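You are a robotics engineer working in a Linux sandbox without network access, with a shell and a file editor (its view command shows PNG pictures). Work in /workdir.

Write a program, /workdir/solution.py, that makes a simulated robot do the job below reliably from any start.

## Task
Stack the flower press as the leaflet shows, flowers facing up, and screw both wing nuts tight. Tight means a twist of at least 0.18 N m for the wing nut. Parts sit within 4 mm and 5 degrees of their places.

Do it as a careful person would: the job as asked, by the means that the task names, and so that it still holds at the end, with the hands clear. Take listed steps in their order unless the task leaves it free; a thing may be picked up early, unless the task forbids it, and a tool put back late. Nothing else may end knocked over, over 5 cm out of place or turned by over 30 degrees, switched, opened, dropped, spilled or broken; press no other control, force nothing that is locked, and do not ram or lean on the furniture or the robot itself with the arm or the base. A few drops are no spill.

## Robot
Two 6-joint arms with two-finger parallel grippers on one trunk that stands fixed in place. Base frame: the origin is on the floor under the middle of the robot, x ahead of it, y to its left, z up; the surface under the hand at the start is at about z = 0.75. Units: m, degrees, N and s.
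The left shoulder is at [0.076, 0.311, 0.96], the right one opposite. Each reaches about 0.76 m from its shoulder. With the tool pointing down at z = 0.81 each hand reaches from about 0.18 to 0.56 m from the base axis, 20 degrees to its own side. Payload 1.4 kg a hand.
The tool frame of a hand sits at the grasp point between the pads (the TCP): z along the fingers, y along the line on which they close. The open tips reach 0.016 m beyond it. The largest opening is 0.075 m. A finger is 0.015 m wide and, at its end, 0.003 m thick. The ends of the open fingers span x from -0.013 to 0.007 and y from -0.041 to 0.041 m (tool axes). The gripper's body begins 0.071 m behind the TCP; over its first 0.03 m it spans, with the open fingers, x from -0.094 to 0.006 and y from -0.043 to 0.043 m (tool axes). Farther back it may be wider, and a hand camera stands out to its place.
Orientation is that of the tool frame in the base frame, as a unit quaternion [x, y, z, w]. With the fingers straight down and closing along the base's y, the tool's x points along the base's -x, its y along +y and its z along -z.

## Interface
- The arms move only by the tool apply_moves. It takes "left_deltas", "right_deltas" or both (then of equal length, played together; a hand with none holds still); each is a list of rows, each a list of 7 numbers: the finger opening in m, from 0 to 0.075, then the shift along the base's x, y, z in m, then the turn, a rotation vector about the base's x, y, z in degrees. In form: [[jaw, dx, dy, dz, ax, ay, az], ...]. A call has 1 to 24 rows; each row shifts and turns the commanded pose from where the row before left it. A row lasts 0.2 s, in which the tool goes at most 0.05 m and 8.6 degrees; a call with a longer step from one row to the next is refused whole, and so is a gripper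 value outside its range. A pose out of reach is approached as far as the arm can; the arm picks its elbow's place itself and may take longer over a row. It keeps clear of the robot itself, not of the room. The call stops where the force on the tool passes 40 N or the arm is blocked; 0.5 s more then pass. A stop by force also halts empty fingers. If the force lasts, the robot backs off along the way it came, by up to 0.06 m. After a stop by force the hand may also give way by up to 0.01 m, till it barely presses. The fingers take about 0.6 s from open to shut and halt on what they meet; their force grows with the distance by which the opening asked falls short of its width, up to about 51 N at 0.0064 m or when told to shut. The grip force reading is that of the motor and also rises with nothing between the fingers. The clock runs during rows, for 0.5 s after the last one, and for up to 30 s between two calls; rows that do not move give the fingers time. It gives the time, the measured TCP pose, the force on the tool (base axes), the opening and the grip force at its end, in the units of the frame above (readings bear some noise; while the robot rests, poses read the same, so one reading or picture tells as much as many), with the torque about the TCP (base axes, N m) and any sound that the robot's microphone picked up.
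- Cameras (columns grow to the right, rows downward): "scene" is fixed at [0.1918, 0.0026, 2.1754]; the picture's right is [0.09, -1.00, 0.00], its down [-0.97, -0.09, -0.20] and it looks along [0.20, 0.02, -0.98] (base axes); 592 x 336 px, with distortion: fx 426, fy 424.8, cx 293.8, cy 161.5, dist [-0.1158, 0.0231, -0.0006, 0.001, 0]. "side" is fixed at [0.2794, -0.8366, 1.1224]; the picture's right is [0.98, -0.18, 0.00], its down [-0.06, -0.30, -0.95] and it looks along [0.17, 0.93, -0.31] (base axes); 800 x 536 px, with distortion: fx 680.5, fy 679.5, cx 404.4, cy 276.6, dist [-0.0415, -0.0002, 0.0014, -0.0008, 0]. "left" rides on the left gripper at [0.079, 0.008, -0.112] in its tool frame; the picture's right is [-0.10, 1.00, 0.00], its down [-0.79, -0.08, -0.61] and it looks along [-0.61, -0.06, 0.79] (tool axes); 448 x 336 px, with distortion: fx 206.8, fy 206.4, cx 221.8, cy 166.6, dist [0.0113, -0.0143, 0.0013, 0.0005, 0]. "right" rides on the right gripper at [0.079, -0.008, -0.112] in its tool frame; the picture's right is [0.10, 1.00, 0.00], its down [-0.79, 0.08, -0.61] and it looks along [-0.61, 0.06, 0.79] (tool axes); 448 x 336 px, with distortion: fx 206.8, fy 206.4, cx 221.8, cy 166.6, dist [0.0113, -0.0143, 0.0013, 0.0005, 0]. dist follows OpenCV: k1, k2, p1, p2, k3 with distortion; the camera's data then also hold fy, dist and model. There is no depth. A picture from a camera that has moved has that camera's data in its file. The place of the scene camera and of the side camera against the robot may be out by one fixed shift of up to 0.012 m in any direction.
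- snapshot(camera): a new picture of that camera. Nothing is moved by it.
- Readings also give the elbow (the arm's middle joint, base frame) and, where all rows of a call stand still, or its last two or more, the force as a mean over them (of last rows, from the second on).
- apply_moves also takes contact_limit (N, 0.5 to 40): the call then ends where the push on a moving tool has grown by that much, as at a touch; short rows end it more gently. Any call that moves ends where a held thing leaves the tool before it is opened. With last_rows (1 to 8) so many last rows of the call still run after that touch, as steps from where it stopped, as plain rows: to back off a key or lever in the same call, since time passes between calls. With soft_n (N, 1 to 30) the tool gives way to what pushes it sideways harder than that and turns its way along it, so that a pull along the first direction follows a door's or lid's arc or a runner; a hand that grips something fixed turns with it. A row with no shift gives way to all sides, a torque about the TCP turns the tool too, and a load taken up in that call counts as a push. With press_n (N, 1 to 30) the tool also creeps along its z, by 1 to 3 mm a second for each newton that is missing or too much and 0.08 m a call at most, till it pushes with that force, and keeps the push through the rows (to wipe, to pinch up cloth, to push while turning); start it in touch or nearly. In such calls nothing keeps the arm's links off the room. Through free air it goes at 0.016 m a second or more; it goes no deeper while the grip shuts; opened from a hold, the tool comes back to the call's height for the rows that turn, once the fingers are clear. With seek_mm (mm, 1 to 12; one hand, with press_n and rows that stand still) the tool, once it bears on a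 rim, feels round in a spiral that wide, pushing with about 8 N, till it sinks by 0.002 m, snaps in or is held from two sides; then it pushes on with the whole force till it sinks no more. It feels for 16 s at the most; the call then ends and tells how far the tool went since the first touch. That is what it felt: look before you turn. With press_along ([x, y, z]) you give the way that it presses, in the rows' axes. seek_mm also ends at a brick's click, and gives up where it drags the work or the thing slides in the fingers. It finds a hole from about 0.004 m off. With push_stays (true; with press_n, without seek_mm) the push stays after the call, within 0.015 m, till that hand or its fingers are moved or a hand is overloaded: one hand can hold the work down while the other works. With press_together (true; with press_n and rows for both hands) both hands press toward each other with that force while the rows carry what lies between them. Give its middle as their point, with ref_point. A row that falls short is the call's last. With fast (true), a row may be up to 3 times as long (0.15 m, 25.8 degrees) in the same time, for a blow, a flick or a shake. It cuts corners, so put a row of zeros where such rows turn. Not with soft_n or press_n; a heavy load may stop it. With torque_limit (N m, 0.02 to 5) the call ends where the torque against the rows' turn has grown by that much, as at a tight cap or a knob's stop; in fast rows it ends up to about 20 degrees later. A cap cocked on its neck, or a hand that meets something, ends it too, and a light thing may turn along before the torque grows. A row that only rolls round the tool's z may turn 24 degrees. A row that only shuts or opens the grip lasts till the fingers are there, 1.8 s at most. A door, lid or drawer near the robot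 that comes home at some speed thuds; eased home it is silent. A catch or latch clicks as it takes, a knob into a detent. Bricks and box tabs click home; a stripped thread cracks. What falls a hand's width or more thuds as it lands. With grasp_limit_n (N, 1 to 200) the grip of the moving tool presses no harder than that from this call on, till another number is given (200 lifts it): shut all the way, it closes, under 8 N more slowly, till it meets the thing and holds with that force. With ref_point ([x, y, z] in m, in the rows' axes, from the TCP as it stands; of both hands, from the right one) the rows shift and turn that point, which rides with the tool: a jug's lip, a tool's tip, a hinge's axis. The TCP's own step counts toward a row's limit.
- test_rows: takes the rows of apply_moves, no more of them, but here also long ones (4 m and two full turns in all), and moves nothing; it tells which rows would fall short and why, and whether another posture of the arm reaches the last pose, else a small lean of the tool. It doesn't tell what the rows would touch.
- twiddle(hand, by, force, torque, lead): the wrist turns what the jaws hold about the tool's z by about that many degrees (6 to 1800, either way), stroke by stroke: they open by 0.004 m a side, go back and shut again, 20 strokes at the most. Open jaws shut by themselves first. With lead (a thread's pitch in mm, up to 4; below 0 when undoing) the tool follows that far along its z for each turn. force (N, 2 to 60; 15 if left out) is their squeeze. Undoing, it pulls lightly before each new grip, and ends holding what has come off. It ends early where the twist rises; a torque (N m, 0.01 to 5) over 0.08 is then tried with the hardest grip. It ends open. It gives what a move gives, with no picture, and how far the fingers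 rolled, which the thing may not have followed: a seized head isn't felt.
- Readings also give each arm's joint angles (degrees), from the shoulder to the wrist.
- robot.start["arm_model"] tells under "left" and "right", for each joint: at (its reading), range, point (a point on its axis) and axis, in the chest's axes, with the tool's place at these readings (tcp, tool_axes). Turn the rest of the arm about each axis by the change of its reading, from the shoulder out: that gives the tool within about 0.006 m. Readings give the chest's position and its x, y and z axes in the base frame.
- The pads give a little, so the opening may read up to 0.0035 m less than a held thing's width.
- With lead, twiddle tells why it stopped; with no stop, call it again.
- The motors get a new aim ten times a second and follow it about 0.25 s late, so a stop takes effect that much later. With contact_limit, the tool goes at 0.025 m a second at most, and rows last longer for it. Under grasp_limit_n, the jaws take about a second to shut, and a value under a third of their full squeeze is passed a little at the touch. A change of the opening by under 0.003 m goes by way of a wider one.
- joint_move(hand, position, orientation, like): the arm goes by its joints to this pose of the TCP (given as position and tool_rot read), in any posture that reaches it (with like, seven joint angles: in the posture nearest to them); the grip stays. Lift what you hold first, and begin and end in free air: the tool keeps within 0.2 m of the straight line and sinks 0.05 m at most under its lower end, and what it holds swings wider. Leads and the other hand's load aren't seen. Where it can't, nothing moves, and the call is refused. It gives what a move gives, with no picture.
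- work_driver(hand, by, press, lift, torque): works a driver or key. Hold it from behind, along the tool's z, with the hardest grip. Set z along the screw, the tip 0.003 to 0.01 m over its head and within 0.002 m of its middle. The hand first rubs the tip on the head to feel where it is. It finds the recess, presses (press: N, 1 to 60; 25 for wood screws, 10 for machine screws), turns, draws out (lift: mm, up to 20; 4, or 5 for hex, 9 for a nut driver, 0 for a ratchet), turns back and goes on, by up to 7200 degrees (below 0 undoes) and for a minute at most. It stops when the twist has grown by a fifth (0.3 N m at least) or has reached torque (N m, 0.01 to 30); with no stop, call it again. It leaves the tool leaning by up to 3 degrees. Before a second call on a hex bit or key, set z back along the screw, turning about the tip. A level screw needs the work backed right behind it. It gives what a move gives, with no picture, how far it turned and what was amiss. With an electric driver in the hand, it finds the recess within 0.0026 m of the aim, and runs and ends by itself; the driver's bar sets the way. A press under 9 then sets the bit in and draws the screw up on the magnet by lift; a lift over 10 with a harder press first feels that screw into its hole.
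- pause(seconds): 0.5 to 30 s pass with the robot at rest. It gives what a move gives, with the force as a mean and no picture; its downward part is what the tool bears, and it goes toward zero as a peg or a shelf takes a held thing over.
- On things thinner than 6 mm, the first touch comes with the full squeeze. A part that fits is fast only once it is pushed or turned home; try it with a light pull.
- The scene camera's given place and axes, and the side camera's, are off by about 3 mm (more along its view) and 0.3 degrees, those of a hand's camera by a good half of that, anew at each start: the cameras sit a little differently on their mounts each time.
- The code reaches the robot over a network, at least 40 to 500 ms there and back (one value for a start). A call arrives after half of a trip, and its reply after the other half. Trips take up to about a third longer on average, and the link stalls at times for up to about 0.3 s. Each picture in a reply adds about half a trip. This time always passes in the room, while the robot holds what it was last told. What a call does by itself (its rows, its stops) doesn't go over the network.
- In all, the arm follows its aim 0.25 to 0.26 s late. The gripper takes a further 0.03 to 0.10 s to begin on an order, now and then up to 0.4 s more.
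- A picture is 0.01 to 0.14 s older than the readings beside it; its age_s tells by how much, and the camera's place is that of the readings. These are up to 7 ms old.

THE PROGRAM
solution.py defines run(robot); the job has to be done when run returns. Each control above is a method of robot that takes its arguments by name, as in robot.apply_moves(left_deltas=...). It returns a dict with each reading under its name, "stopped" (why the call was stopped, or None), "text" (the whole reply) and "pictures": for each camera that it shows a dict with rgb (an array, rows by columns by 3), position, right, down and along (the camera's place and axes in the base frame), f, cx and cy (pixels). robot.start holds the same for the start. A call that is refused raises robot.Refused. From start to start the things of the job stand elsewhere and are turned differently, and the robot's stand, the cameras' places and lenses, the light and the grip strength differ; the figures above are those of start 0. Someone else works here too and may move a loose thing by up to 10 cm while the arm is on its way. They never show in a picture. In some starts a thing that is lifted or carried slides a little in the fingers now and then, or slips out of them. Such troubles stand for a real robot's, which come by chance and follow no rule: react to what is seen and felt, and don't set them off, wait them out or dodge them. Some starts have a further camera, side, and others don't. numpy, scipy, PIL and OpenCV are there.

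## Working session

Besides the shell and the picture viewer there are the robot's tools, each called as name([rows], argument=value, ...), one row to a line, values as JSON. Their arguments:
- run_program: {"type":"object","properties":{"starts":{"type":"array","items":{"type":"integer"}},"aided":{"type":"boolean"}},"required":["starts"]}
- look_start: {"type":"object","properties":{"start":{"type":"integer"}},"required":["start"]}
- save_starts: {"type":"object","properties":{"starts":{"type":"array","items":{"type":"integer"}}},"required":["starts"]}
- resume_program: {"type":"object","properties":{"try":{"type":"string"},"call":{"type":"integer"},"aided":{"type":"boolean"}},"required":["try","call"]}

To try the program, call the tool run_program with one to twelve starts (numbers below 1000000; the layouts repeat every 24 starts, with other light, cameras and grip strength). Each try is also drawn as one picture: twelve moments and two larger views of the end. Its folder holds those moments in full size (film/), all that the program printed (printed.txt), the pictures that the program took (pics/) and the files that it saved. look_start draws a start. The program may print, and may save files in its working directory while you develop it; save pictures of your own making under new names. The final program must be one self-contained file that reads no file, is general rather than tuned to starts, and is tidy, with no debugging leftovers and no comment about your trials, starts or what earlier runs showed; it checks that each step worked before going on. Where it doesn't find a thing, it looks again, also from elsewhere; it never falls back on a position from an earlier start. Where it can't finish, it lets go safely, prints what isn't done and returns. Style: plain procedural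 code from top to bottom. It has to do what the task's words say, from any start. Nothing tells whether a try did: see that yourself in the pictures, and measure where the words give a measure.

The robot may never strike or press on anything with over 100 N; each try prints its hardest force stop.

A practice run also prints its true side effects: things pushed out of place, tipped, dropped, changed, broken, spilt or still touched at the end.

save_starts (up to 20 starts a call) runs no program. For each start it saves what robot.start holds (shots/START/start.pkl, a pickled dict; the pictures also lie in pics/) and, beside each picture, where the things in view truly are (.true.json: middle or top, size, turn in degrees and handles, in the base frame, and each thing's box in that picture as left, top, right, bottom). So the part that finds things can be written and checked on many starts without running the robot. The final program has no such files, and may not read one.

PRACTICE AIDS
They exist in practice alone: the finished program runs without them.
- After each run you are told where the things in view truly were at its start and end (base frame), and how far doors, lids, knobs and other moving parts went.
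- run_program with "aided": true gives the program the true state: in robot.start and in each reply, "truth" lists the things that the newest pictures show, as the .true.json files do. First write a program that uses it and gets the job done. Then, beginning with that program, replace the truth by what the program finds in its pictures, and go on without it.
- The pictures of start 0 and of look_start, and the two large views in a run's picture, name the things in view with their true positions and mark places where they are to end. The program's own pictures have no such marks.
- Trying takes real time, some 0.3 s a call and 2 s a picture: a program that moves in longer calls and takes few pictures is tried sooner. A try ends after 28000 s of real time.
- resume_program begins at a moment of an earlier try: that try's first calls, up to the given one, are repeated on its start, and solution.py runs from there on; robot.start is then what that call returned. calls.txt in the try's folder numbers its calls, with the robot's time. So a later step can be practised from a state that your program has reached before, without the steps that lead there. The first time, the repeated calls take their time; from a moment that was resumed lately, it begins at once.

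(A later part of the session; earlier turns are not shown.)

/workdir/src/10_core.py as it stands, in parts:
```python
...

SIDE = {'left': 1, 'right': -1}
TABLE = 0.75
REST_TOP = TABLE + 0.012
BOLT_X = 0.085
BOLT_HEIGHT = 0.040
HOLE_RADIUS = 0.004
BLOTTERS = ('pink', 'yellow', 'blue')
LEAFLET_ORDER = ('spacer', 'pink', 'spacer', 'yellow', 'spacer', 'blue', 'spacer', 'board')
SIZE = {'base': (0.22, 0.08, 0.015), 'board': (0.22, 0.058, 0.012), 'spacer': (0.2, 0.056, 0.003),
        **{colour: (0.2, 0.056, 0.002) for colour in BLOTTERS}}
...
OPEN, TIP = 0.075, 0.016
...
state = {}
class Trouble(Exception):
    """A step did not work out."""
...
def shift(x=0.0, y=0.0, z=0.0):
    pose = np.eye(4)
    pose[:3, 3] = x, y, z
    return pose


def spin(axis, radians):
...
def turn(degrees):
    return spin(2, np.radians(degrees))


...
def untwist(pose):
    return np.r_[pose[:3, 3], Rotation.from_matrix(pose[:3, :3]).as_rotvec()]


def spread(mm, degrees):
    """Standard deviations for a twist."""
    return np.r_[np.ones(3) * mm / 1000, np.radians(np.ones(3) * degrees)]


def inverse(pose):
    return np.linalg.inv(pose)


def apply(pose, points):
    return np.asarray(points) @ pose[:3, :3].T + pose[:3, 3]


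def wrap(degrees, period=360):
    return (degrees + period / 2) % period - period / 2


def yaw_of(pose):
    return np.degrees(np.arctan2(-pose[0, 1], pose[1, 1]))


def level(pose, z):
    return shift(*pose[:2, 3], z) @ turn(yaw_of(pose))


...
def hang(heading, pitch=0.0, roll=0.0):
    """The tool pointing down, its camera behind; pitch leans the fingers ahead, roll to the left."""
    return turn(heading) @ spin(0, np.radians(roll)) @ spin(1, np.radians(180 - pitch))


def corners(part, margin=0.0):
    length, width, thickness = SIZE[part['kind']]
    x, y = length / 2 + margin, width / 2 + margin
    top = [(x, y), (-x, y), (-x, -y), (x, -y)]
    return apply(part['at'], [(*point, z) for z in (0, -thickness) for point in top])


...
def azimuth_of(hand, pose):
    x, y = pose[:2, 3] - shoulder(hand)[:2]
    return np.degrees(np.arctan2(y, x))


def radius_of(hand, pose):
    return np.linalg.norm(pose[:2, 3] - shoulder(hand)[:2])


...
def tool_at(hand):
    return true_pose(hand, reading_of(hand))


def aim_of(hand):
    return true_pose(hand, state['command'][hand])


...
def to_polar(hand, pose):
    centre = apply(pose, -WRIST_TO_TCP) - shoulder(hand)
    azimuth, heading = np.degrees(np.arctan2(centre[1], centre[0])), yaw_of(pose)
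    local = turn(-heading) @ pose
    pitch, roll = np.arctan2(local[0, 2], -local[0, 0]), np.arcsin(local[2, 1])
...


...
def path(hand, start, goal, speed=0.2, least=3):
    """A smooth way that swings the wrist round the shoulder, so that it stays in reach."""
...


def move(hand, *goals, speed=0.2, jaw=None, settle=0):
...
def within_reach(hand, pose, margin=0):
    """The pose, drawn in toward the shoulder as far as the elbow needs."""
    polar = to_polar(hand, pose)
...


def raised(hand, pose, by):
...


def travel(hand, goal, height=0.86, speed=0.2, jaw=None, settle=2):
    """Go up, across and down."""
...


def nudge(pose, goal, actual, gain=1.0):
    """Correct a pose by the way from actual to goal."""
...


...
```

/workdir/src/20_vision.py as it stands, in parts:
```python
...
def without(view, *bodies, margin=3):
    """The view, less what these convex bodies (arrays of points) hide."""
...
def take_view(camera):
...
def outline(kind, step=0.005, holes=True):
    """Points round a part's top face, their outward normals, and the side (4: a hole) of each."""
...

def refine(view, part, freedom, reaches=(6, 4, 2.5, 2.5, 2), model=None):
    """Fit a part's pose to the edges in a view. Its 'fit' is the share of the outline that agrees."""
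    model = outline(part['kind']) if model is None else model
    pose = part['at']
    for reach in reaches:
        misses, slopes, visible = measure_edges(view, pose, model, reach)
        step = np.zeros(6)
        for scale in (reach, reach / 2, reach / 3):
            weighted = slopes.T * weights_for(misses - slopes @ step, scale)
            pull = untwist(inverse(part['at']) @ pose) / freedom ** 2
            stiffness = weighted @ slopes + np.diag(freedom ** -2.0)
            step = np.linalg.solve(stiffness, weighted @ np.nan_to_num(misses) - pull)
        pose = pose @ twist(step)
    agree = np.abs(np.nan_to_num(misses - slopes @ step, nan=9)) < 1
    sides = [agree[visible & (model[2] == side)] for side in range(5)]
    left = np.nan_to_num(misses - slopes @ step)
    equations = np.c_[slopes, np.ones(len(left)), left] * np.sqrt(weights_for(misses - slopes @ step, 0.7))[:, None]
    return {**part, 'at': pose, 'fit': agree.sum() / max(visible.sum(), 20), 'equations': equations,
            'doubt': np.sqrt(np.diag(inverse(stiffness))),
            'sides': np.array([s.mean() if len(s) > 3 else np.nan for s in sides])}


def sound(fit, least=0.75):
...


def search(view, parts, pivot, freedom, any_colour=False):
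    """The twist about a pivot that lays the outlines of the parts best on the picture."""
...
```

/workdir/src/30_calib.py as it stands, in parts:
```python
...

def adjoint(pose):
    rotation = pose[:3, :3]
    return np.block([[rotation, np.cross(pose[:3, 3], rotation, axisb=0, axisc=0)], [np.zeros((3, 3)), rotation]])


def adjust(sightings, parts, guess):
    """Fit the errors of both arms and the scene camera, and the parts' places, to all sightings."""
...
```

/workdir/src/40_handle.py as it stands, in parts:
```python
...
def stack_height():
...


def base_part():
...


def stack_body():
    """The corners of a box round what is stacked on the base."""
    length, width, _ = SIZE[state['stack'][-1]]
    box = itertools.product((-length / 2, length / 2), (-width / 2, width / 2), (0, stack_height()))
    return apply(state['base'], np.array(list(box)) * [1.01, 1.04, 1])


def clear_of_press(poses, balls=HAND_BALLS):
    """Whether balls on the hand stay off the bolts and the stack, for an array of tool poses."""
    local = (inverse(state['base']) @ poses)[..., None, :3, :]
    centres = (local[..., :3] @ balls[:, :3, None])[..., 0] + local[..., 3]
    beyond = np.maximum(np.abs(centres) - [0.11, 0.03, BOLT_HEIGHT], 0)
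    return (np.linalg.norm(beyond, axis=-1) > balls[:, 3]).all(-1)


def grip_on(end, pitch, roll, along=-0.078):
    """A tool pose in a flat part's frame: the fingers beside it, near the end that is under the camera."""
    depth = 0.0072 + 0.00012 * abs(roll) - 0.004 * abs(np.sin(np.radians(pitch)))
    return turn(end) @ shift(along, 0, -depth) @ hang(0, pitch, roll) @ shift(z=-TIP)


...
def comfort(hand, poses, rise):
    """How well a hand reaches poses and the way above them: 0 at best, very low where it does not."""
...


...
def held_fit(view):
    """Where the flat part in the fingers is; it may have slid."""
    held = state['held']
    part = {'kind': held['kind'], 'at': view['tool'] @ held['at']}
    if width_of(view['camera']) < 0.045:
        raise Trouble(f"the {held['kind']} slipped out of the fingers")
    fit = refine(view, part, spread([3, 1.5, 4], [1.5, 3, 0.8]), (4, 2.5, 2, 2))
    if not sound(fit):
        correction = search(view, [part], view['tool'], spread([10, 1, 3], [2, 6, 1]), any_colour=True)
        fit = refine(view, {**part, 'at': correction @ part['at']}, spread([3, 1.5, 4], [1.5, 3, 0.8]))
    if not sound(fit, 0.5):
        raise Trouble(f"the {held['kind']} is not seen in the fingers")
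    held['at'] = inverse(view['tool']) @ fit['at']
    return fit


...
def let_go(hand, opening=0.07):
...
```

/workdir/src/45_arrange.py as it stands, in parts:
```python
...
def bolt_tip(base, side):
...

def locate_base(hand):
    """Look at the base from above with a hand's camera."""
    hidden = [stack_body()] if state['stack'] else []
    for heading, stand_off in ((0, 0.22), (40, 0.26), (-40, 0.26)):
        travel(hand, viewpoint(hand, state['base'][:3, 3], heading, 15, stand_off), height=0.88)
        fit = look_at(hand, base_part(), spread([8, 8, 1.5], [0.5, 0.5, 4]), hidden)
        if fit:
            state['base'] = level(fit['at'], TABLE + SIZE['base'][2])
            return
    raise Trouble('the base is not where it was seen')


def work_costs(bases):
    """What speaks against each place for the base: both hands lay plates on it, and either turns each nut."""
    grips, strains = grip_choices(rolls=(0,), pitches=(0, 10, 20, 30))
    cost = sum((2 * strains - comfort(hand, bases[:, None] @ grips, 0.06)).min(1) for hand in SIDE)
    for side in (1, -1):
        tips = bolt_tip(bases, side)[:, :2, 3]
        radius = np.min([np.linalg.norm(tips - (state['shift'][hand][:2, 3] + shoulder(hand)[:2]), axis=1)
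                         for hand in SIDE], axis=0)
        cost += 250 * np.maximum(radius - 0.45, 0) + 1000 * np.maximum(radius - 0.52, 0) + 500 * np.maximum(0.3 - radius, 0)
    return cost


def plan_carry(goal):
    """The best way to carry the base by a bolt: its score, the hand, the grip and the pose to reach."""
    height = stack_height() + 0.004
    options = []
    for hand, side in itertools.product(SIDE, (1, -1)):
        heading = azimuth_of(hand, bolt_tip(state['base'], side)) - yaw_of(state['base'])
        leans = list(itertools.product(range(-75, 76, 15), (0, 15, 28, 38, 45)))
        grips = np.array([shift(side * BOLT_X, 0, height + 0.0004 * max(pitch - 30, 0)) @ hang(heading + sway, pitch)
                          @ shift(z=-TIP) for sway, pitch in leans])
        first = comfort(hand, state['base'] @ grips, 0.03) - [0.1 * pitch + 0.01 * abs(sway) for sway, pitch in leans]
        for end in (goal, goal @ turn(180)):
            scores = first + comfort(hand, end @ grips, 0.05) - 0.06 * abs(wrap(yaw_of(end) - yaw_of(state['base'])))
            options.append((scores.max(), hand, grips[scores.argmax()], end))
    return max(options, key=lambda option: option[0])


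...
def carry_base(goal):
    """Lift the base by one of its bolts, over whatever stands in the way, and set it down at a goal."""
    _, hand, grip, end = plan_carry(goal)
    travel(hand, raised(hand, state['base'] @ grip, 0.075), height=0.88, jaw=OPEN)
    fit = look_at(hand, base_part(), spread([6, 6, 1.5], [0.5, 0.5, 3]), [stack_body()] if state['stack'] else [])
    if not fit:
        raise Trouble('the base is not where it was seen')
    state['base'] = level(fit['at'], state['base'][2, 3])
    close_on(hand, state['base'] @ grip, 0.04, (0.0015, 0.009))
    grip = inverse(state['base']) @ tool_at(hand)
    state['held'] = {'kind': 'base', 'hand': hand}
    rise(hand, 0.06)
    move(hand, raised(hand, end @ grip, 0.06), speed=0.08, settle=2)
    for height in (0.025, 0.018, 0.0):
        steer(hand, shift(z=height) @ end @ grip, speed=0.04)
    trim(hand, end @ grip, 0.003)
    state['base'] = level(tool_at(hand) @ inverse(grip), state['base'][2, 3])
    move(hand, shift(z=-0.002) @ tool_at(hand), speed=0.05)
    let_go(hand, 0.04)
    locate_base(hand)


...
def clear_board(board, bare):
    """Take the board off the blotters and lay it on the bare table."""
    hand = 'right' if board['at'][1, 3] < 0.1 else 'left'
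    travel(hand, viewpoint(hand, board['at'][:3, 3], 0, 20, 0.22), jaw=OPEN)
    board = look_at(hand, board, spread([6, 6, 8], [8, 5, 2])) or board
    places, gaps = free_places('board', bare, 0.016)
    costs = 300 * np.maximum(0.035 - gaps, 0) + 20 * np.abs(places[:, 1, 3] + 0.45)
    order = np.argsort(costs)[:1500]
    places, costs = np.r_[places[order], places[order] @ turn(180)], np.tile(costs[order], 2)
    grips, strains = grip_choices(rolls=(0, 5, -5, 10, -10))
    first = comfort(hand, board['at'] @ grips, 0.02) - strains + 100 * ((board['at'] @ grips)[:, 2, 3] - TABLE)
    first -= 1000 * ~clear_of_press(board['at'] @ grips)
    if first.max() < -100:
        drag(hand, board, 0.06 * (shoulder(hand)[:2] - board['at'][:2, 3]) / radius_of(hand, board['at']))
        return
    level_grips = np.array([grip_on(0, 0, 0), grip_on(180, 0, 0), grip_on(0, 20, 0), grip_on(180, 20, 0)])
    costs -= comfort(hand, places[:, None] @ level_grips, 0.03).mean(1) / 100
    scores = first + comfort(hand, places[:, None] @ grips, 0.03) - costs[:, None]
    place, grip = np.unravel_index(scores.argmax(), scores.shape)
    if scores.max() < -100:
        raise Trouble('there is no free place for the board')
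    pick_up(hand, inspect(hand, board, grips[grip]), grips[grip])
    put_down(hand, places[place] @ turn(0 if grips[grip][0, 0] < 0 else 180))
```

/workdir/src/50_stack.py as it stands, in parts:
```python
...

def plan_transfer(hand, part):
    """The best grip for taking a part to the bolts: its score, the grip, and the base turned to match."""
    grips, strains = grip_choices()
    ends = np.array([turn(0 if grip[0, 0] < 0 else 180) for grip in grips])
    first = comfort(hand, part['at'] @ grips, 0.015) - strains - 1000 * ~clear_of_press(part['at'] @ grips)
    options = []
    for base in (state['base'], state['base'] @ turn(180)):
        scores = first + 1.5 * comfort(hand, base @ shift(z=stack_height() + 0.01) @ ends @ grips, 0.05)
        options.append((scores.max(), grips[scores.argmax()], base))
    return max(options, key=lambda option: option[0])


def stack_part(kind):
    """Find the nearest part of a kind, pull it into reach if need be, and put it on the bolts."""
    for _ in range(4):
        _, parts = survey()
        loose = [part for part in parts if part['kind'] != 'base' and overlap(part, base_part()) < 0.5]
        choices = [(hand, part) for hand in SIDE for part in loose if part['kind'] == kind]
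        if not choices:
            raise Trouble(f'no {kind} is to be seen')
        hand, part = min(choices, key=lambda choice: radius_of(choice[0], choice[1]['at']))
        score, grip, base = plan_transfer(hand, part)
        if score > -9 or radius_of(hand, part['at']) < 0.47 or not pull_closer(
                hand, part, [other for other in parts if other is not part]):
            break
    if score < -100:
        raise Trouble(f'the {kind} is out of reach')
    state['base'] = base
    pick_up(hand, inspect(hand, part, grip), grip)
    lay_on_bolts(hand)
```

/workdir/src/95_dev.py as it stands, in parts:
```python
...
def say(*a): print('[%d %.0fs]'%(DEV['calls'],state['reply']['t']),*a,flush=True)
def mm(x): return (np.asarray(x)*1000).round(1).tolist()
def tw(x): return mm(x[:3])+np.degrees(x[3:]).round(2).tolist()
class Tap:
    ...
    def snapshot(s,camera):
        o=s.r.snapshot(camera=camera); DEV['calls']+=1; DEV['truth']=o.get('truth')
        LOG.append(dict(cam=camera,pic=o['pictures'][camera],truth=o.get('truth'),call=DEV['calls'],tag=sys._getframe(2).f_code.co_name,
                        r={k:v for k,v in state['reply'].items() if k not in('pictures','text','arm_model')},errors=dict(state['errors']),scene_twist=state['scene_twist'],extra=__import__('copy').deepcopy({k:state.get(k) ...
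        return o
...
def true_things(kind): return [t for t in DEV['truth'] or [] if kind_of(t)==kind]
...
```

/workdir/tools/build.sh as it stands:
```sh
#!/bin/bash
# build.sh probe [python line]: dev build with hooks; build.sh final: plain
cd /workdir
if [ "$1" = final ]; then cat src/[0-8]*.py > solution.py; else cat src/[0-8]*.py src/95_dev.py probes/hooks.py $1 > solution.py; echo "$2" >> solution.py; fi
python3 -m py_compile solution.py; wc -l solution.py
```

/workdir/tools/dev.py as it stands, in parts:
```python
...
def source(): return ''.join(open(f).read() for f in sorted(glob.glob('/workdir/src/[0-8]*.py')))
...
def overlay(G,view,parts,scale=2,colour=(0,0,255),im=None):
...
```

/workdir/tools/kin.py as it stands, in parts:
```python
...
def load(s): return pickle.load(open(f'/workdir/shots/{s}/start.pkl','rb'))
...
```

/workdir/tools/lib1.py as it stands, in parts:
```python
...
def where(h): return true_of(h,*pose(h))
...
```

```bash
cd /workdir && python3 - <<'EOF'
import pickle,numpy as np,sys
sys.path.insert(0,'tools'); import dev
exec(dev.source())
R=dev.Rep(globals(),'014_start2')
for e in R.L:
    if e['call'] in (136,138,140,142,169,171,173,175,177,201,203,205,207,210,212,214):
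        T=[t for t in e['truth'] or [] if ('spacer' in t['name'] or 'blotter' in t['name']) and t['centre'][2]>0.7705 or 'base' in t['name']]
        print(e['call'],[(t['name'][-6:],t['centre'],t['yaw'],{k:v for k,v in t.items() if k not in('name','centre','yaw','size','box','boxes')}) for t in T],e['r'][e['cam']+'_wrist_force'])
EOF
python3 tools/pics.py 014_start2 3 1.2 c201-214
```

```text
136 [('s base', [0.465, 0.018, 0.778], -96.0, {'tilt': 0, 'foot_top_z': [0.75, 0.805]}), ('spacer', [0.465, 0.018, 0.804], 84.0, {'tilt': 3, 'foot_top_z': [0.797, 0.81]})] [-0.1, -0.2, 0.7]
138 [('s base', [0.465, 0.018, 0.778], -96.0, {'tilt': 0, 'foot_top_z': [0.75, 0.805]}), ('spacer', [0.466, 0.018, 0.793], 84.0, {'tilt': 1, 'foot_top_z': [0.791, 0.795]})] [-1.1, 1.8, 0.3]
140 [('s base', [0.466, 0.017, 0.778], -96.0, {'tilt': 0, 'foot_top_z': [0.75, 0.805]}), ('spacer', [0.467, 0.017, 0.783], 84.0, {'tilt': 1, 'foot_top_z': [0.781, 0.786]})] [2.0, -1.7, 0.3]
142 [('s base', [0.466, 0.017, 0.778], -96.0, {'tilt': 0, 'foot_top_z': [0.75, 0.805]}), ('spacer', [0.467, 0.016, 0.772], 84.0, {'tilt': 1, 'foot_top_z': [0.77, 0.775]})] [-0.4, 0.8, -0.2]
169 [('s base', [0.466, 0.017, 0.778], -95.0, {'tilt': 0, 'foot_top_z': [0.75, 0.805]}), ('lotter', [0.469, 0.019, 0.809], -95.0, {'tilt': 2, 'foot_top_z': [0.805, 0.814]})] [1.7, 1.5, 6.0]
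171 [('s base', [0.466, 0.017, 0.778], -95.0, {'tilt': 0, 'foot_top_z': [0.75, 0.805]}), ('lotter', [0.466, 0.018, 0.798], -95.0, {'tilt': 2, 'foot_top_z': [0.794, 0.802]})] [-0.9, -1.2, 0.2]
173 [('s base', [0.466, 0.018, 0.778], -95.0, {'tilt': 0, 'foot_top_z': [0.75, 0.805]}), ('lotter', [0.466, 0.019, 0.792], -95.0, {'tilt': 1, 'foot_top_z': [0.79, 0.794]})] [-2.4, -2.8, 0.2]
175 [('s base', [0.466, 0.018, 0.778], -95.0, {'tilt': 0, 'foot_top_z': [0.75, 0.805]}), ('lotter', [0.465, 0.019, 0.78], -95.0, {'tilt': 2, 'foot_top_z': [0.776, 0.785]})] [0.7, -0.9, 0.1]
177 [('s base', [0.466, 0.018, 0.778], -95.0, {'tilt': 0, 'foot_top_z': [0.75, 0.805]}), ('lotter', [0.465, 0.019, 0.774], -95.0, {'tilt': 2, 'foot_top_z': [0.77, 0.777]})] [1.8, 1.5, 2.2]
201 [('s base', [0.467, 0.018, 0.778], -95.0, {'tilt': 0, 'foot_top_z': [0.75, 0.805]}), ('spacer', [0.469, 0.015, 0.819], 85.0, {'tilt': 2, 'foot_top_z': [0.814, 0.824]})] [-0.4, 0.9, -0.7]
203 [('s base', [0.467, 0.018, 0.778], -95.0, {'tilt': 0, 'foot_top_z': [0.75, 0.805]}), ('spacer', [0.468, 0.016, 0.813], 85.0, {'tilt': 2, 'foot_top_z': [0.808, 0.819]})] [-0.6, 0.2, -0.2]
205 [('s base', [0.468, 0.018, 0.778], -95.0, {'tilt': 0, 'foot_top_z': [0.75, 0.805]}), ('spacer', [0.469, 0.016, 0.803], 86.0, {'tilt': 3, 'foot_top_z': [0.797, 0.809]})] [-0.8, 0.6, 1.8]
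207 [('s base', [0.468, 0.018, 0.778], -95.0, {'tilt': 0, 'foot_top_z': [0.75, 0.805]}), ('spacer', [0.469, 0.016, 0.803], 86.0, {'tilt': 3, 'foot_top_z': [0.797, 0.809]})] [-2.3, 2.8, 2.2]
210 [('s base', [0.468, 0.017, 0.778], -95.0, {'tilt': 0, 'foot_top_z': [0.75, 0.805]}), ('spacer', [0.47, 0.017, 0.799], 86.0, {'tilt': 6, 'foot_top_z': [0.787, 0.81]})] [5.6, -1.2, 0.7]
212 [('s base', [0.468, 0.017, 0.778], -95.0, {'tilt': 0, 'foot_top_z': [0.75, 0.805]}), ('spacer', [0.47, 0.016, 0.797], 86.0, {'tilt': 7, 'foot_top_z': [0.784, 0.811]})] [1.9, 0.7, 4.0]
214 [('s base', [0.468, 0.017, 0.778], -95.0, {'tilt': 0, 'foot_top_z': [0.75, 0.805]}), ('spacer', [0.471, 0.017, 0.791], 86.0, {'tilt': 11, 'foot_top_z': [0.77, 0.812]})] [-0.8, 2.4, 6.3]
```

View /workdir/view/a.png

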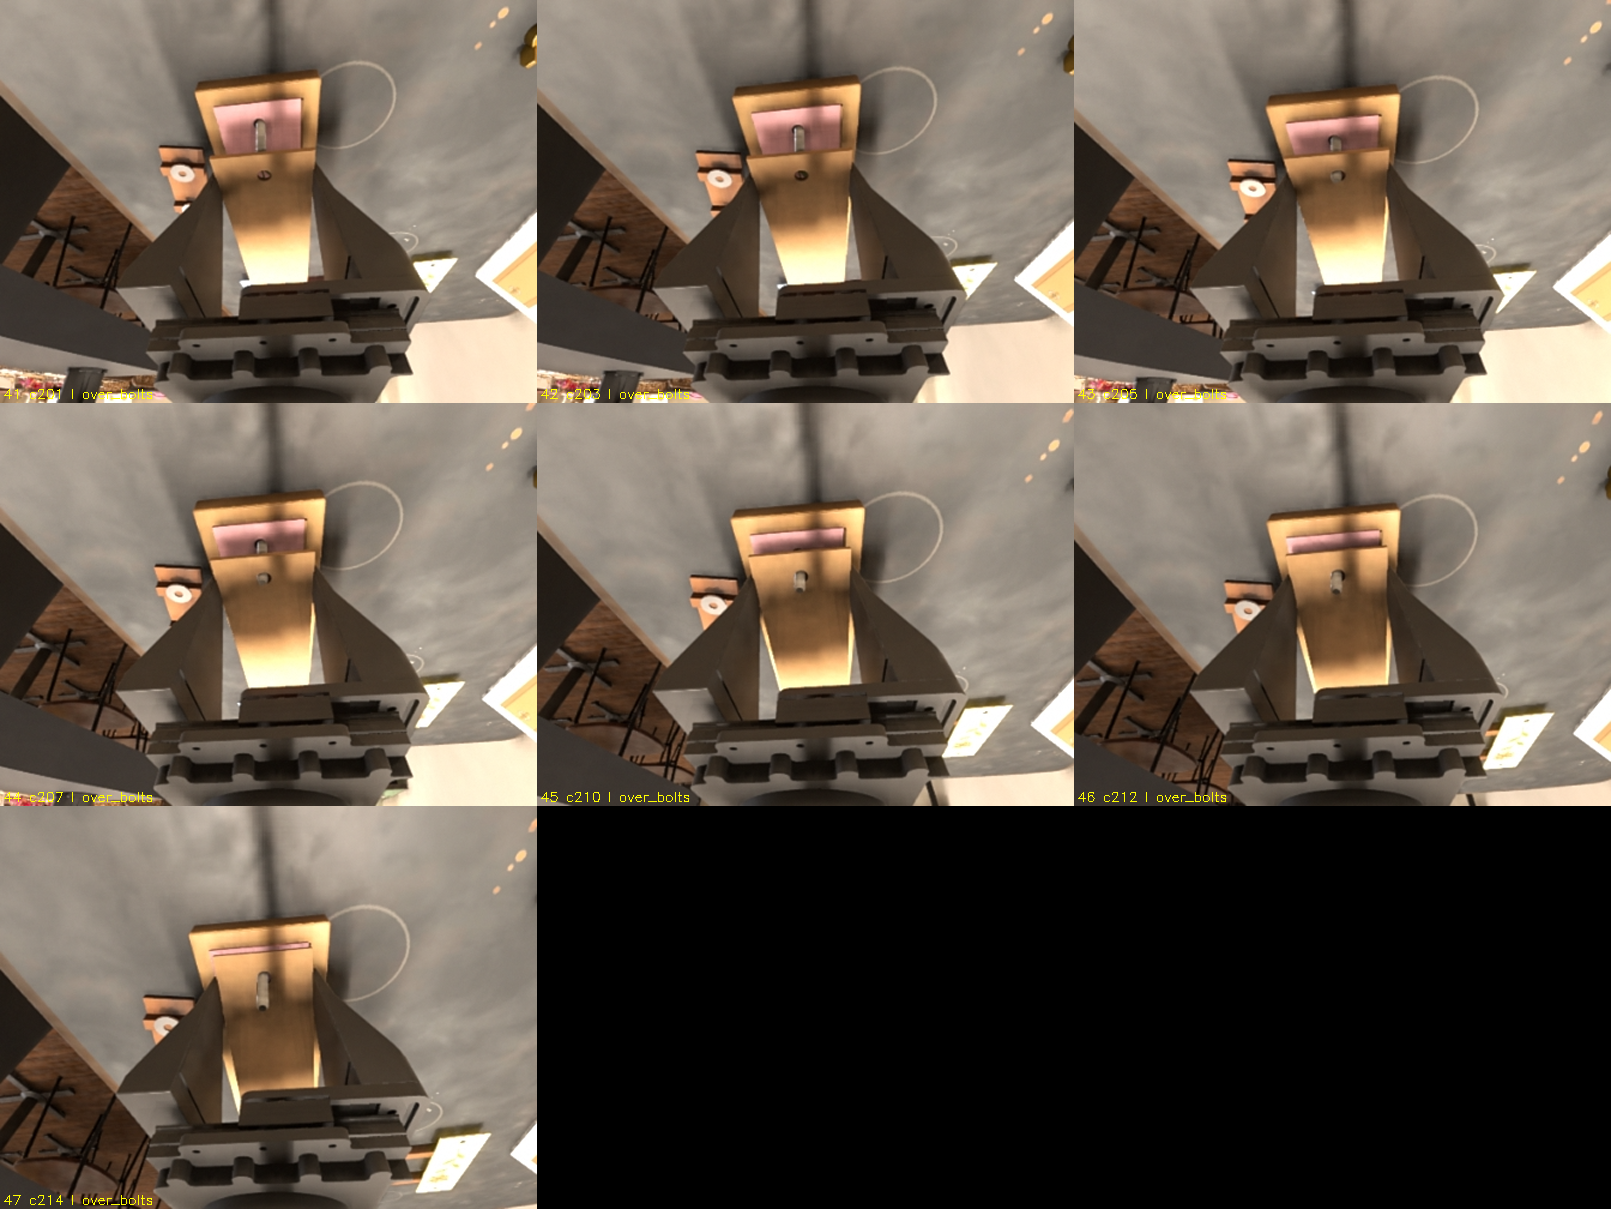

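```bash
cd /workdir && python3 - <<'EOF'
import pickle,numpy as np,cv2
L=pickle.load(open('runs/014_start2/log.pkl','rb'))['log']
def crop(i,x,y,r=28): return cv2.resize(L[i]['pic']['rgb'][y-r:y+r,x-r:x+r,::-1],None,fx=7,fy=7,interpolation=cv2.INTER_CUBIC)
cv2.imwrite('view/a.png',np.hstack([crop(47,219,155),crop(3,215,90),crop(3,153,132),crop(3,418,28)]))
EOF
python3 - <<'EOF'
import json
for t in json.load(open('/workdir/shots/2/pics/000_scene.true.json')):
    if 'nut' in t['name'] or 'washer' in t['name'] or 'base' in t['name']: print(t)
EOF
```

```text
Traceback (most recent call last):
  File "<stdin>", line 3, in <module>
TypeError: string indices must be integers, not 'str'
```

View /workdir/view/a.png

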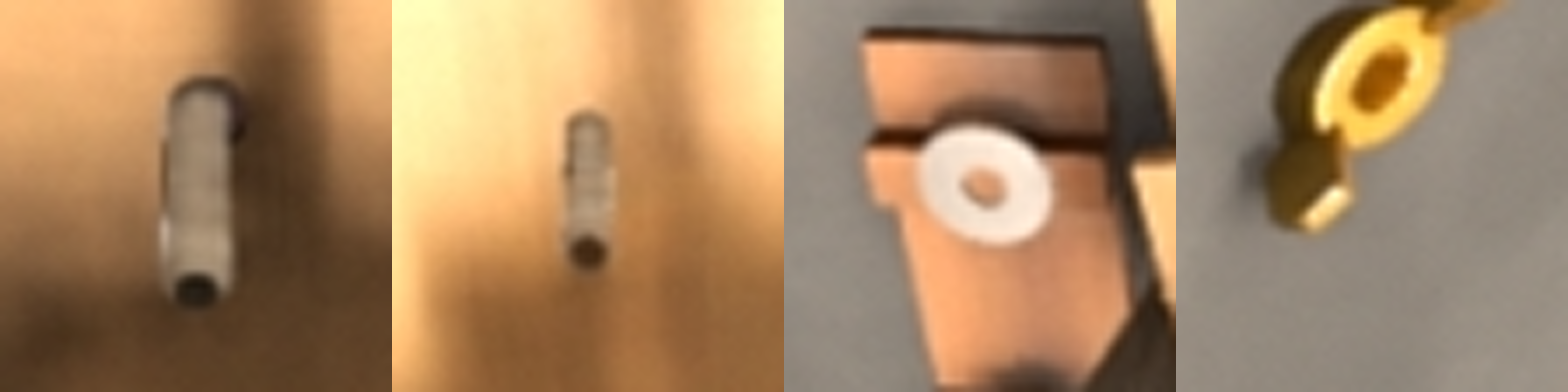

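```bash
cd /workdir && python3 - <<'EOF'
import re
def sub(path,old,new,count=1):
    s=open(path).read(); assert old in s,(path,old); open(path,'w').write(s.replace(old,new,count))
adj='''def adjoint(pose):
    rotation = pose[:3, :3]
    return np.block([[rotation, np.cross(pose[:3, 3], rotation, axisb=0, axisc=0)], [np.zeros((3, 3)), rotation]])


'''
sub('src/30_calib.py',adj,'')
sub('src/10_core.py','def spread(mm, degrees):',adj+'def spread(mm, degrees):')
sub('src/10_core.py',"SIDE = {'left': 1, 'right': -1}\n","SIDE = {'left': 1, 'right': -1}\nPARTNER = {'left': 'right', 'right': 'left'}\n")
sub('src/20_vision.py','''def refine(view, part, freedom, reaches=(6, 4, 2.5, 2.5, 2), model=None):
    """Fit a part's pose to the edges in a view. Its 'fit' is the share of the outline that agrees."""
    model = outline(part['kind']) if model is None else model
''','''def refine(view, part, freedom, reaches=(6, 4, 2.5, 2.5, 2), pivot=0.0):
    """Fit a part's pose to the edges in a view. Its 'fit' is the share of the outline that agrees.

    The freedom is that of a twist about a pivot on the part's long axis.
    """
    model = outline(part['kind'])
    prior = adjoint(shift(-pivot)).T @ np.diag(freedom ** -2.0) @ adjoint(shift(-pivot))
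''')
sub('src/20_vision.py','''            pull = untwist(inverse(part['at']) @ pose) / freedom ** 2
            stiffness = weighted @ slopes + np.diag(freedom ** -2.0)
            step = np.linalg.solve(stiffness, weighted @ np.nan_to_num(misses) - pull)
''','''            pull = prior @ untwist(inverse(part['at']) @ pose)
            step = np.linalg.solve(weighted @ slopes + prior, weighted @ np.nan_to_num(misses) - pull)
''')
sub('src/20_vision.py',"            'doubt': np.sqrt(np.diag(inverse(stiffness))),\n","")
sub('src/40_handle.py','''    fit = refine(view, part, spread([3, 1.5, 4], [1.5, 3, 0.8]), (4, 2.5, 2, 2))
    if not sound(fit):
        correction = search(view, [part], view['tool'], spread([10, 1, 3], [2, 6, 1]), any_colour=True)
        fit = refine(view, {**part, 'at': correction @ part['at']}, spread([3, 1.5, 4], [1.5, 3, 0.8]))
    if not sound(fit, 0.5):
''','''    freedom = spread([2, 1, 1.5], [1.5, 2, 0.8])
    fit = refine(view, part, freedom, (4, 2.5, 2, 2), GRIP_X)
    if not sound(fit):
        correction = search(view, [part], view['tool'], spread([10, 1, 3], [2, 6, 1]), any_colour=True)
        fit = max(fit, refine(view, {**part, 'at': correction @ part['at']}, freedom, pivot=GRIP_X), key=lambda f: f['fit'])
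    if not (sound(fit, 0.5) or fit['sides'][1] > 0.7):
''')
sub('src/40_handle.py','def grip_on(end, pitch, roll, along=-0.078):','def grip_on(end, pitch, roll):')
sub('src/40_handle.py','shift(along, 0, -depth)','shift(GRIP_X, 0, -depth)')
sub('src/10_core.py','BOLT_HEIGHT = 0.040\n','BOLT_HEIGHT = 0.040\nGRIP_X = -0.078\n')
sub('src/45_arrange.py','''    level_grips = np.array([grip_on(0, 0, 0), grip_on(180, 0, 0), grip_on(0, 20, 0), grip_on(180, 20, 0)])
    costs -= comfort(hand, places[:, None] @ level_grips, 0.03).mean(1) / 100
''','')
s=open('src/50_stack.py').read()
tail=s[s.index('def plan_transfer'):]
new='''# ---------------------------------------------------------------- putting a hole over a bolt

def next_aim(misses, clearance):
    """The likeliest place for a hole to drop on its bolt, given the measured places where it did not."""
    grid = np.stack(np.meshgrid(*[np.linspace(-0.004, 0.004, 33)] * 2), -1)
    odds = 1 / (1 + (grid ** 2).sum(-1) / 0.0012 ** 2) ** 2
    for miss in misses:
        odds *= 1 - 0.7 * np.exp(-(((grid - miss) ** 2).sum(-1) / clearance ** 2) ** 2)
    return grid.reshape(-1, 2)[ndimage.gaussian_filter(odds, 3).argmax()]


def peck(hand, above, depth):
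    """Go down from a pose. Coming to it always from the same side makes friction leave the same error."""
    aside = shift(*0.005 * turn(azimuth_of(hand, above))[:2, 1], 0.004)
    move(hand, shift(*aim_of(hand)[:2, 3] - above[:2, 3], 0.004) @ above, aside @ above, above,
         shift(z=-depth) @ above, speed=0.05, settle=1)


def find_bolt(hand, gap_now, clearance, depth, sunk):
    """Peck at a bolt until the held thing's hole sinks over it.

    gap_now() measures the way from the bolt's tip to the hole. The first try stays in the air.
    """
    gap, above, misses = gap_now(), aim_of(hand), []
    for attempt in range(24):
        above = shift(*(1 if attempt < 2 else 0.7) * (next_aim(misses, clearance) - gap[:2])) @ above
        if attempt < 2:
            above = shift(z=(0.010, 0.004)[attempt] - gap[2]) @ (above if attempt == 0 else shift(z=-0.006) @ above)
        peck(hand, above, depth + 0.004 if attempt else 0.006)
        gap = gap_now()
        if gap[2] < -sunk and np.linalg.norm(gap[:2]) < 0.004:
            return
        if attempt:
            misses.append(gap[:2])
    raise Trouble(f"the {state['held']['kind']} does not go on the bolt")


# ---------------------------------------------------------------- stacking

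def stack_bodies(base):
    """The corners of a box round what is stacked on the base."""
    if not state['stack']:
        return []
    length, width, _ = SIZE[state['stack'][-1]]
    box = itertools.product((-length / 2, length / 2), (-width / 2, width / 2), (0, stack_height()))
    return [apply(base, np.array(list(box)) * [1.01, 1.04, 1])]


def see_base(view, guess, *hidden):
    """The base's pose in a close view, apart from what hides it."""
    freedom = spread([4, 4, 1.5], [0.4, 0.4, 1.5])
    for widen in (0, 1, 2):
        if widen:
            guess = search(without(view, *hidden), [{'kind': 'base', 'at': guess}], guess,
                           spread([6 * widen, 6 * widen, 1], [0.3, 0.3, 3])) @ guess
        fit = refine(without(view, *hidden, *stack_bodies(guess), margin=2), {'kind': 'base', 'at': guess}, freedom)
        if sound(fit, 0.75 - 0.07 * widen):
            return fit['at']
    raise Trouble('the base is not where it was seen')


def watch_far_bolt(hand):
    """Bring a hand's camera to look in along the base at the far bolt; gives the base as it sees it."""
    tip = bolt_tip(state['base'], 1)
    azimuth = azimuth_of(hand, tip)
    tool = hang(azimuth + np.clip(wrap(yaw_of(tip) - azimuth), -95, 95), -45)
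    tool[:3, 3] = tip[:3, 3] - apply(tool @ state['mount'][hand], np.array([0, -0.38, 0.92]) * 0.21)
    travel(hand, within_reach(hand, tool, 10), height=0.9, jaw=OPEN)
    return see_base(take_view(hand), state['base'])


def held_over_base(hand):
    """The held part's pose on the base, as its own hand's camera sees both."""
    view = take_view(hand)
    part = held_fit(view)
    base = see_base(view, level(state['base'], TABLE + SIZE['base'][2]), corners(part, 0.001))
    state['base'] = base
    return inverse(base) @ part['at']


def seen_from_far_end(hand, kind, pose):
    """Make a part's pose on the base exact at the far end, with the watching hand's camera."""
    view = take_view(hand)
    part = {'kind': kind, 'at': state['watched'] @ pose}
    state['watched'] = see_base(view, state['watched'], corners(part, 0.003))
    part['at'] = state['watched'] @ pose
    freedom = spread([0.4, 0.5, 1.5], [1.5, 2, 1])
    starts = [part['at'] @ shift(-BOLT_X) @ spin(1, -tilt) @ turn(yaw) @ shift(BOLT_X)
              for tilt in np.radians([0, 3, -3, 7]) for yaw in (0, 1.5, -1.5)]
    fits = [refine(view, {**part, 'at': start}, freedom, (4, 2.5, 2), -BOLT_X) for start in starts]
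    fit = max(fits, key=lambda fit: np.nansum(fit['sides'][[0, 2, 3, 4]]))
    if not sound(fit, 0.45):
        raise Trouble(f'the far end of the {kind} is not seen')
    return inverse(state['watched']) @ fit['at']


def hole_gaps(kind, pose):
    """The ways from the near and the far bolt's tip to the holes in a part's underside."""
    return np.array([apply(pose, (x, 0, -SIZE[kind][2])) - (x, 0, BOLT_HEIGHT) for x in (-BOLT_X, BOLT_X)])


def hole_pose(kind, height, tilt=3.5, ahead=0.0):
    """A part's pose on the base with its near hole at a height over the bolt's tip and its far end raised."""
    return (shift(ahead - BOLT_X, 0, BOLT_HEIGHT + height) @ spin(1, -np.radians(tilt))
            @ shift(BOLT_X, 0, SIZE[kind][2]))


def lay_on_bolts(hand):
    """Thread the held part on the near bolt, then on the far one, and let it down."""
    kind, watcher = state['held']['kind'], PARTNER[hand]

    def measure():
        return seen_from_far_end(watcher, kind, held_over_base(hand))

    def corrected(pose, wanted):
        goal = state['base'] @ wanted @ inverse(state['base'] @ pose) @ tool_at(hand)
        return nudge(aim_of(hand), goal, tool_at(hand))

    state['watched'] = watch_far_bolt(watcher)
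    travel(hand, state['base'] @ hole_pose(kind, 0.035, ahead=0.02) @ inverse(state['held']['at']), 0.85, speed=0.15)
    move(hand, corrected(held_over_base(hand), hole_pose(kind, 0.02)), speed=0.08, settle=1)
    move(hand, corrected(measure(), hole_pose(kind, 0.012)), speed=0.08, settle=1)
    find_bolt(hand, lambda: state['base'][:3, :3] @ hole_gaps(kind, held_over_base(hand))[0], 0.001, 0.009, 0.0035)

    pose = measure()
    for attempt in range(10):
        if hole_gaps(kind, pose)[1, 2] < -0.0045:
            break
        if attempt:
            move(hand, shift(z=0.016) @ aim_of(hand), speed=0.05, settle=1)
            pose = measure()
        if hole_gaps(kind, pose)[0, 2] > -0.001:
            raise Trouble(f'the {kind} came off the near bolt')
        above = corrected(pose, hole_pose(kind, hole_gaps(kind, pose)[0, 2]))
        below = shift(z=-0.019 - hole_gaps(kind, pose)[0, 2] - 0.003 * bool(attempt)) @ above
        move(hand, above, below, speed=0.04, settle=1)
        pose = measure()
    else:
        raise Trouble(f'the {kind} does not go on the far bolt')

    lowest = stack_height() - BOLT_HEIGHT + max(0.0095 - SIZE[kind][2], 0.001)
    move(hand, corrected(pose, hole_pose(kind, min(lowest, hole_gaps(kind, pose)[0, 2]), tilt=1)), speed=0.04, settle=1)
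    let_go(hand)
    check_top(hand, kind)


def check_top(hand, kind):
    """Make sure from both ends that a part lies flat and square on the stack, and count it in."""
    seat = shift(z=stack_height() + SIZE[kind][2])
    view = take_view(hand)
    base = level(state['base'], TABLE + SIZE['base'][2])
    base = see_base(view, base, corners({'kind': kind, 'at': base @ seat}, 0.002))
    state['base'] = level(base, TABLE + SIZE['base'][2])
    fit = refine(view, {'kind': kind, 'at': base @ seat}, spread([2, 2, 3], [1, 2, 1]))
    gaps = hole_gaps(kind, seen_from_far_end(PARTNER[hand], kind, inverse(base) @ fit['at'])) - hole_gaps(kind, seat)
    if not sound(fit, 0.5) or np.abs(gaps[:, :2]).max() > 0.004 or np.abs(gaps[:, 2]).max() > 0.008:
        raise Trouble(f'the {kind} does not lie flat on the stack')
    state['stack'].append(kind)


'''
open('src/50_stack.py','w').write(new+tail)
s=open('src/50_stack.py').read()
old=s[s.index("    options = []\n    for base in (state['base']"):s.index("def stack_part")]
s=s.replace(old,'''    base = facing_away(hand, state['base'])
    scores = first + 1.5 * comfort(hand, base @ shift(z=stack_height() + 0.01) @ ends @ grips, 0.05)
    return scores.max(), grips[scores.argmax()], base


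''')
open('src/50_stack.py','w').write(s)
sub('src/45_arrange.py','def locate_base(hand):','''def facing_away(hand, bases):
    """Poses of the base, turned so that the bolt at -x is on this hand's side."""
    return np.where(bases[..., 1:2, :1] * SIDE[hand] < 0, bases, bases @ turn(180))


def locate_base(hand):''')
sub('src/45_arrange.py',"    hidden = [stack_body()] if state['stack'] else []\n","")
sub('src/45_arrange.py',"[0.5, 0.5, 4]), hidden)","[0.5, 0.5, 4]), stack_bodies(state['base']))")
sub('src/45_arrange.py',"[stack_body()] if state['stack'] else [])","stack_bodies(state['base']))")
sub('src/45_arrange.py','''    cost = sum((2 * strains - comfort(hand, bases[:, None] @ grips, 0.06)).min(1) for hand in SIDE)
''','''    near = grips[:, 0, 3] < 0
    cost = sum((2 * strains[near] - comfort(hand, facing_away(hand, bases)[:, None] @ grips[near], 0.06)).min(1)
               for hand in SIDE) + 200 * np.maximum(np.abs(bases[:, 0, 0]) - 0.45, 0)
''')
s=open('src/40_handle.py').read()
s=s.replace(s[s.index('def stack_body():'):s.index('def clear_of_press')],'')
open('src/40_handle.py','w').write(s)
EOF
cat > probes/hooks.py <<'EOF'
def show_parts(parts): say([(p['kind'],int(p['covered'])) for p in parts])
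_la=look_at
def look_at(hand,part,freedom,hidden=()):
    f=_la(hand,part,freedom,hidden); say('look',hand,part['kind'],f and ('%.2f'%f['fit'],tw(untwist(inverse(part['at'])@f['at'])))); return f
_hb=held_over_base
def held_over_base(hand):
    p=_hb(hand); say('own',mm(hole_gaps(state['held']['kind'],p)),'lag',mm((tool_at(hand)-aim_of(hand))[:3,3])); return p
_sf=seen_from_far_end
def seen_from_far_end(hand,kind,pose):
    p=_sf(hand,kind,pose); T=[t for t in true_things(kind) if np.linalg.norm(t['centre'][:2]-state['base'][:2,3])<.03]
    say('   far',mm(hole_gaps(kind,p)),T and max(T,key=lambda t:t['centre'][2])['foot_top_z']); return p
_pt=plan_transfer
def plan_transfer(hand,part):
    o=_pt(hand,part); say('plan',hand,part['kind'],'r %.3f score %.1f'%(radius_of(hand,part['at']),o[0]),to_polar(hand,part['at']@o[1])[3:].round()); return o
_dr=drag
def drag(hand,part,way): say('drag',part['kind'],mm(way)); _dr(hand,part,way)
EOF
sed -i "s/for k in('base','held','stack','wall','near_edge','nuts')/for k in('base','watched','held','stack','wall','near_edge','nuts')/" src/95_dev.py
tools/build.sh probes/stk.py "CK='/workdir/runs/013_start2/ck_arr.pkl'; STOP=3"; sed -n 90,92p runs/013_start2/calls.txt
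```

```text
1371 solution.py
90 252.8 s snapshot
91 255.2 s apply_moves
```

resume_program(try="013_start2", call=91, aided=true)

```text
start 2: the program crashed; ended at 404 s after 71 calls; force stops 0; side effects: pr blotter pink is still touched; picture: runs/017_start2/film.png
truly, at the start (base frame, m): press base middle [0.54, 0.025, 0.778], turned -106.0 degrees; corrugated spacer middle [0.404, 0.355, 0.763], turned -110.0 degrees; pink flower blotter middle [0.504, -0.271, 0.763], turned -87.0 degrees; corrugated spacer middle [0.486, 0.325, 0.763], turned -110.0 degrees; yellow flower blotter middle [0.678, -0.263, 0.763], turned -87.0 degrees; corrugated spacer middle [0.567, 0.295, 0.763], turned -110.0 degrees; blue flower blotter middle [0.417, -0.275, 0.763], turned -87.0 degrees; corrugated spacer middle [0.649, 0.265, 0.763], turned -110.0 degrees; press board middle [0.541, -0.233, 0.77], turned -133.0 degrees; washer middle [0.399, 0.064, 0.764], turned -104.0 degrees; washer middle [0.386, 0.014, 0.764], turned -104.0 degrees; wing nut middle [0.361, -0.105, 0.758], turned -82.0 degrees; wing nut middle [0.647, 0.122, 0.758], turned -128.0 degrees; washer rest middle [0.393, 0.039, 0.756], turned -104.0 degrees; drying rest middle [0.526, 0.31, 0.756], turned -110.0 degrees; drying rest middle [0.548, -0.269, 0.756], turned -87.0 degrees
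truly, at the end (base frame, m): press base middle [0.464, 0.018, 0.778], turned -96.0 degrees; corrugated spacer middle [0.464, 0.016, 0.766], turned 85.0 degrees; pink flower blotter middle [0.459, 0.02, 0.822], turned -95.0 degrees; corrugated spacer middle [0.486, 0.325, 0.763], turned -110.0 degrees; yellow flower blotter middle [0.678, -0.263, 0.763], turned -87.0 degrees; corrugated spacer middle [0.567, 0.295, 0.763], turned -110.0 degrees; blue flower blotter middle [0.417, -0.275, 0.763], turned -87.0 degrees; corrugated spacer middle [0.649, 0.265, 0.763], turned -110.0 degrees; press board middle [0.475, -0.447, 0.756], turned -180.0 degrees; washer middle [0.399, 0.064, 0.764], turned -104.0 degrees; wing nut middle [0.361, -0.105, 0.758], turned -82.0 degrees; wing nut middle [0.647, 0.122, 0.758], turned -128.0 degrees; washer rest middle [0.393, 0.039, 0.756], turned -104.0 degrees; drying rest middle [0.548, -0.269, 0.756], turned -87.0 degrees; drying rest middle [0.526, 0.31, 0.756], turned -110.0 degrees; flower press leaflet middle [0.851, -0.042, 0.883], turned -86.0 degrees
[4.8, -6.6, 20.7]] [0.817, 0.83]
[114 301s] own [[-0.9, 0.2, 11.4], [-1.6, -1.7, 26.3]] lag [-2.2, 1.5, -3.1]
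[116 305s] own [[-2.1, 4.6, 10.4], [-2.9, 2.6, 26.5]] lag [1.4, 1.5, 2.8]
[118 310s] own [[-3.8, -1.1, 1.7], [-4.6, -1.3, 17.8]] lag [0.4, 4.8, 13.0]
[120 314s] own [[1.5, 1.1, 2.5], [0.7, -0.5, 18.0]] lag [1.6, 2.2, 14.0]
[122 319s] own [[-0.1, -1.9, 2.2], [-1.1, -2.1, 20.7]] lag [-0.3, 3.1, 13.2]
[124 324s] own [[0.6, 1.8, 1.8], [-0.1, 0.4, 17.0]] lag [1.9, 2.2, 13.7]
[126 328s] own [[-1.3, -1.8, 2.0], [-2.3, -1.9, 20.1]] lag [-0.0, 4.0, 13.4]
[128 333s] own [[-0.0, 0.7, -7.4], [-1.2, 0.1, 12.7]] lag [1.2, 3.9, 5.1]
[129 333s] own [[0.2, 0.9, -7.5], [-1.2, -0.2, 13.7]] lag [1.2, 3.9, 5.1]
[130 333s]    far [[0.4, 0.7, -7.6], [0.0, 0.7, 4.0]] [0.793, 0.814]
[132 338s] own [[0.5, -0.5, -18.9], [0.0, -1.1, -6.5]] lag [1.0, 3.0, 5.1]
[133 338s]    far [[0.7, -0.6, -18.2], [0.3, -0.1, -7.8]] [0.783, 0.802]
[138 345s]    far [[0.4, -0.4, -36.2], [0.3, -0.7, -39.4]] [0.765, 0.768]
[139 349s] checkpoint s1
[144 365s] plan right pink r 0.446 score -1.0 [93. -0.  0.]
[147 375s] look right pink ('1.00', [-1.2, 0.5, -0.9, 0.56, 0.16, 0.19])
[159 399s] own [[20.3, -2.7, 37.4], [20.0, -3.0, 47.2]] lag [1.3, -0.2, 2.3]
[161 402s] own [[1.1, 4.7, 14.4], [0.9, 4.3, 22.3]] lag [-1.6, 0.2, -2.8]
Traceback (most recent call last):
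  File "solution.py", line 1369, in run
    for kind in LEAFLET_ORDER[len(state['stack']):STOP]: stack_part(kind); checkpoint('s%d'%len(state['stack']))
                                                         ~~~~~~~~~~^^^^^^
  File "solution.py", line 1314, in stack_part
    lay_on_bolts(hand)
    ~~~~~~~~~~~~^^^^^^
  File "solution.py", line 1248, in lay_on_bolts
    move(hand, corrected(measure(), hole_pose(kind, 0.012)), speed=0.08, settle=1)
                         ~~~~~~~^^
  File "solution.py", line 1239, in measure
    return seen_from_far_end(watcher, kind, held_over_base(hand))
  File "solution.py", line 1359, in seen_from_far_end
    p=_sf(hand,kind,pose); T=[t for t in true_things(kind) if np.linalg.norm(t['centre'][:2]-state['base'][:2,3])<.03]
  File "solution.py", line 1219, in seen_from_far_end
    raise Trouble(f'the far end of the {kind} is not seen')
<run_path>.Trouble: the far end of the pink is not seen
```

```bash
cd /workdir && head -12 runs/017_start2/printed.txt; cat > tools/far0.py <<'EOF'
import pickle,numpy as np,sys,cv2
sys.path.insert(0,'tools'); import dev
exec(dev.source())
R=dev.Rep(globals(),sys.argv[1]); ims=[]
for i,e in enumerate(R.L):
    if e['tag']=='held_over_base':
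        v=R.view(i); R.e=e
        try: pose=held_over_base(e['cam'])
        except Trouble as t: print(e['call'],t)
        kind=state['held']['kind']
        if str(e['call']) in sys.argv[2:]: ims.append(dev.overlay(globals(),v,[{'kind':kind,'at':state['base']@pose},base_part()],scale=1.7))
    if e['tag']=='seen_from_far_end' and str(e['call']) in sys.argv[2:]:
        v=R.view(i); p=pose
        try: p=seen_from_far_end(e['cam'],kind,pose)
        except Trouble as t: print(e['call'],t)
        ims.append(dev.overlay(globals(),v,[{'kind':kind,'at':state['watched']@p},{'kind':'base','at':state['watched']}],scale=1.7))
while len(ims)%2: ims.append(ims[0]*0)
cv2.imwrite('view/a.png',np.vstack([np.hstack(ims[i:i+2]) for i in range(0,len(ims),2)]))
EOF
python3 tools/far0.py 017_start2 129 130 161 162
```

```text
[94 254s] plan left spacer r 0.350 score -0.1 [66.  0.  0.]
[96 261s] look left spacer ('1.00', [-1.5, -0.6, 0.4, 0.15, -0.27, -0.1])
[109 295s] own [[14.1, 2.6, 37.7], [13.8, 5.0, 48.0]] lag [1.5, 3.2, 1.5]
[111 297s] own [[4.6, -5.5, 15.3], [4.3, -7.7, 23.4]] lag [-3.0, 1.2, -2.6]
[112 297s]    far [[4.9, -5.3, 15.1], [4.8, -6.6, 20.7]] [0.817, 0.83]
[114 301s] own [[-0.9, 0.2, 11.4], [-1.6, -1.7, 26.3]] lag [-2.2, 1.5, -3.1]
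[116 305s] own [[-2.1, 4.6, 10.4], [-2.9, 2.6, 26.5]] lag [1.4, 1.5, 2.8]
[118 310s] own [[-3.8, -1.1, 1.7], [-4.6, -1.3, 17.8]] lag [0.4, 4.8, 13.0]
[120 314s] own [[1.5, 1.1, 2.5], [0.7, -0.5, 18.0]] lag [1.6, 2.2, 14.0]
[122 319s] own [[-0.1, -1.9, 2.2], [-1.1, -2.1, 20.7]] lag [-0.3, 3.1, 13.2]
[124 324s] own [[0.6, 1.8, 1.8], [-0.1, 0.4, 17.0]] lag [1.9, 2.2, 13.7]
[126 328s] own [[-1.3, -1.8, 2.0], [-2.3, -1.9, 20.1]] lag [-0.0, 4.0, 13.4]
162 the far end of the pink is not seen
```

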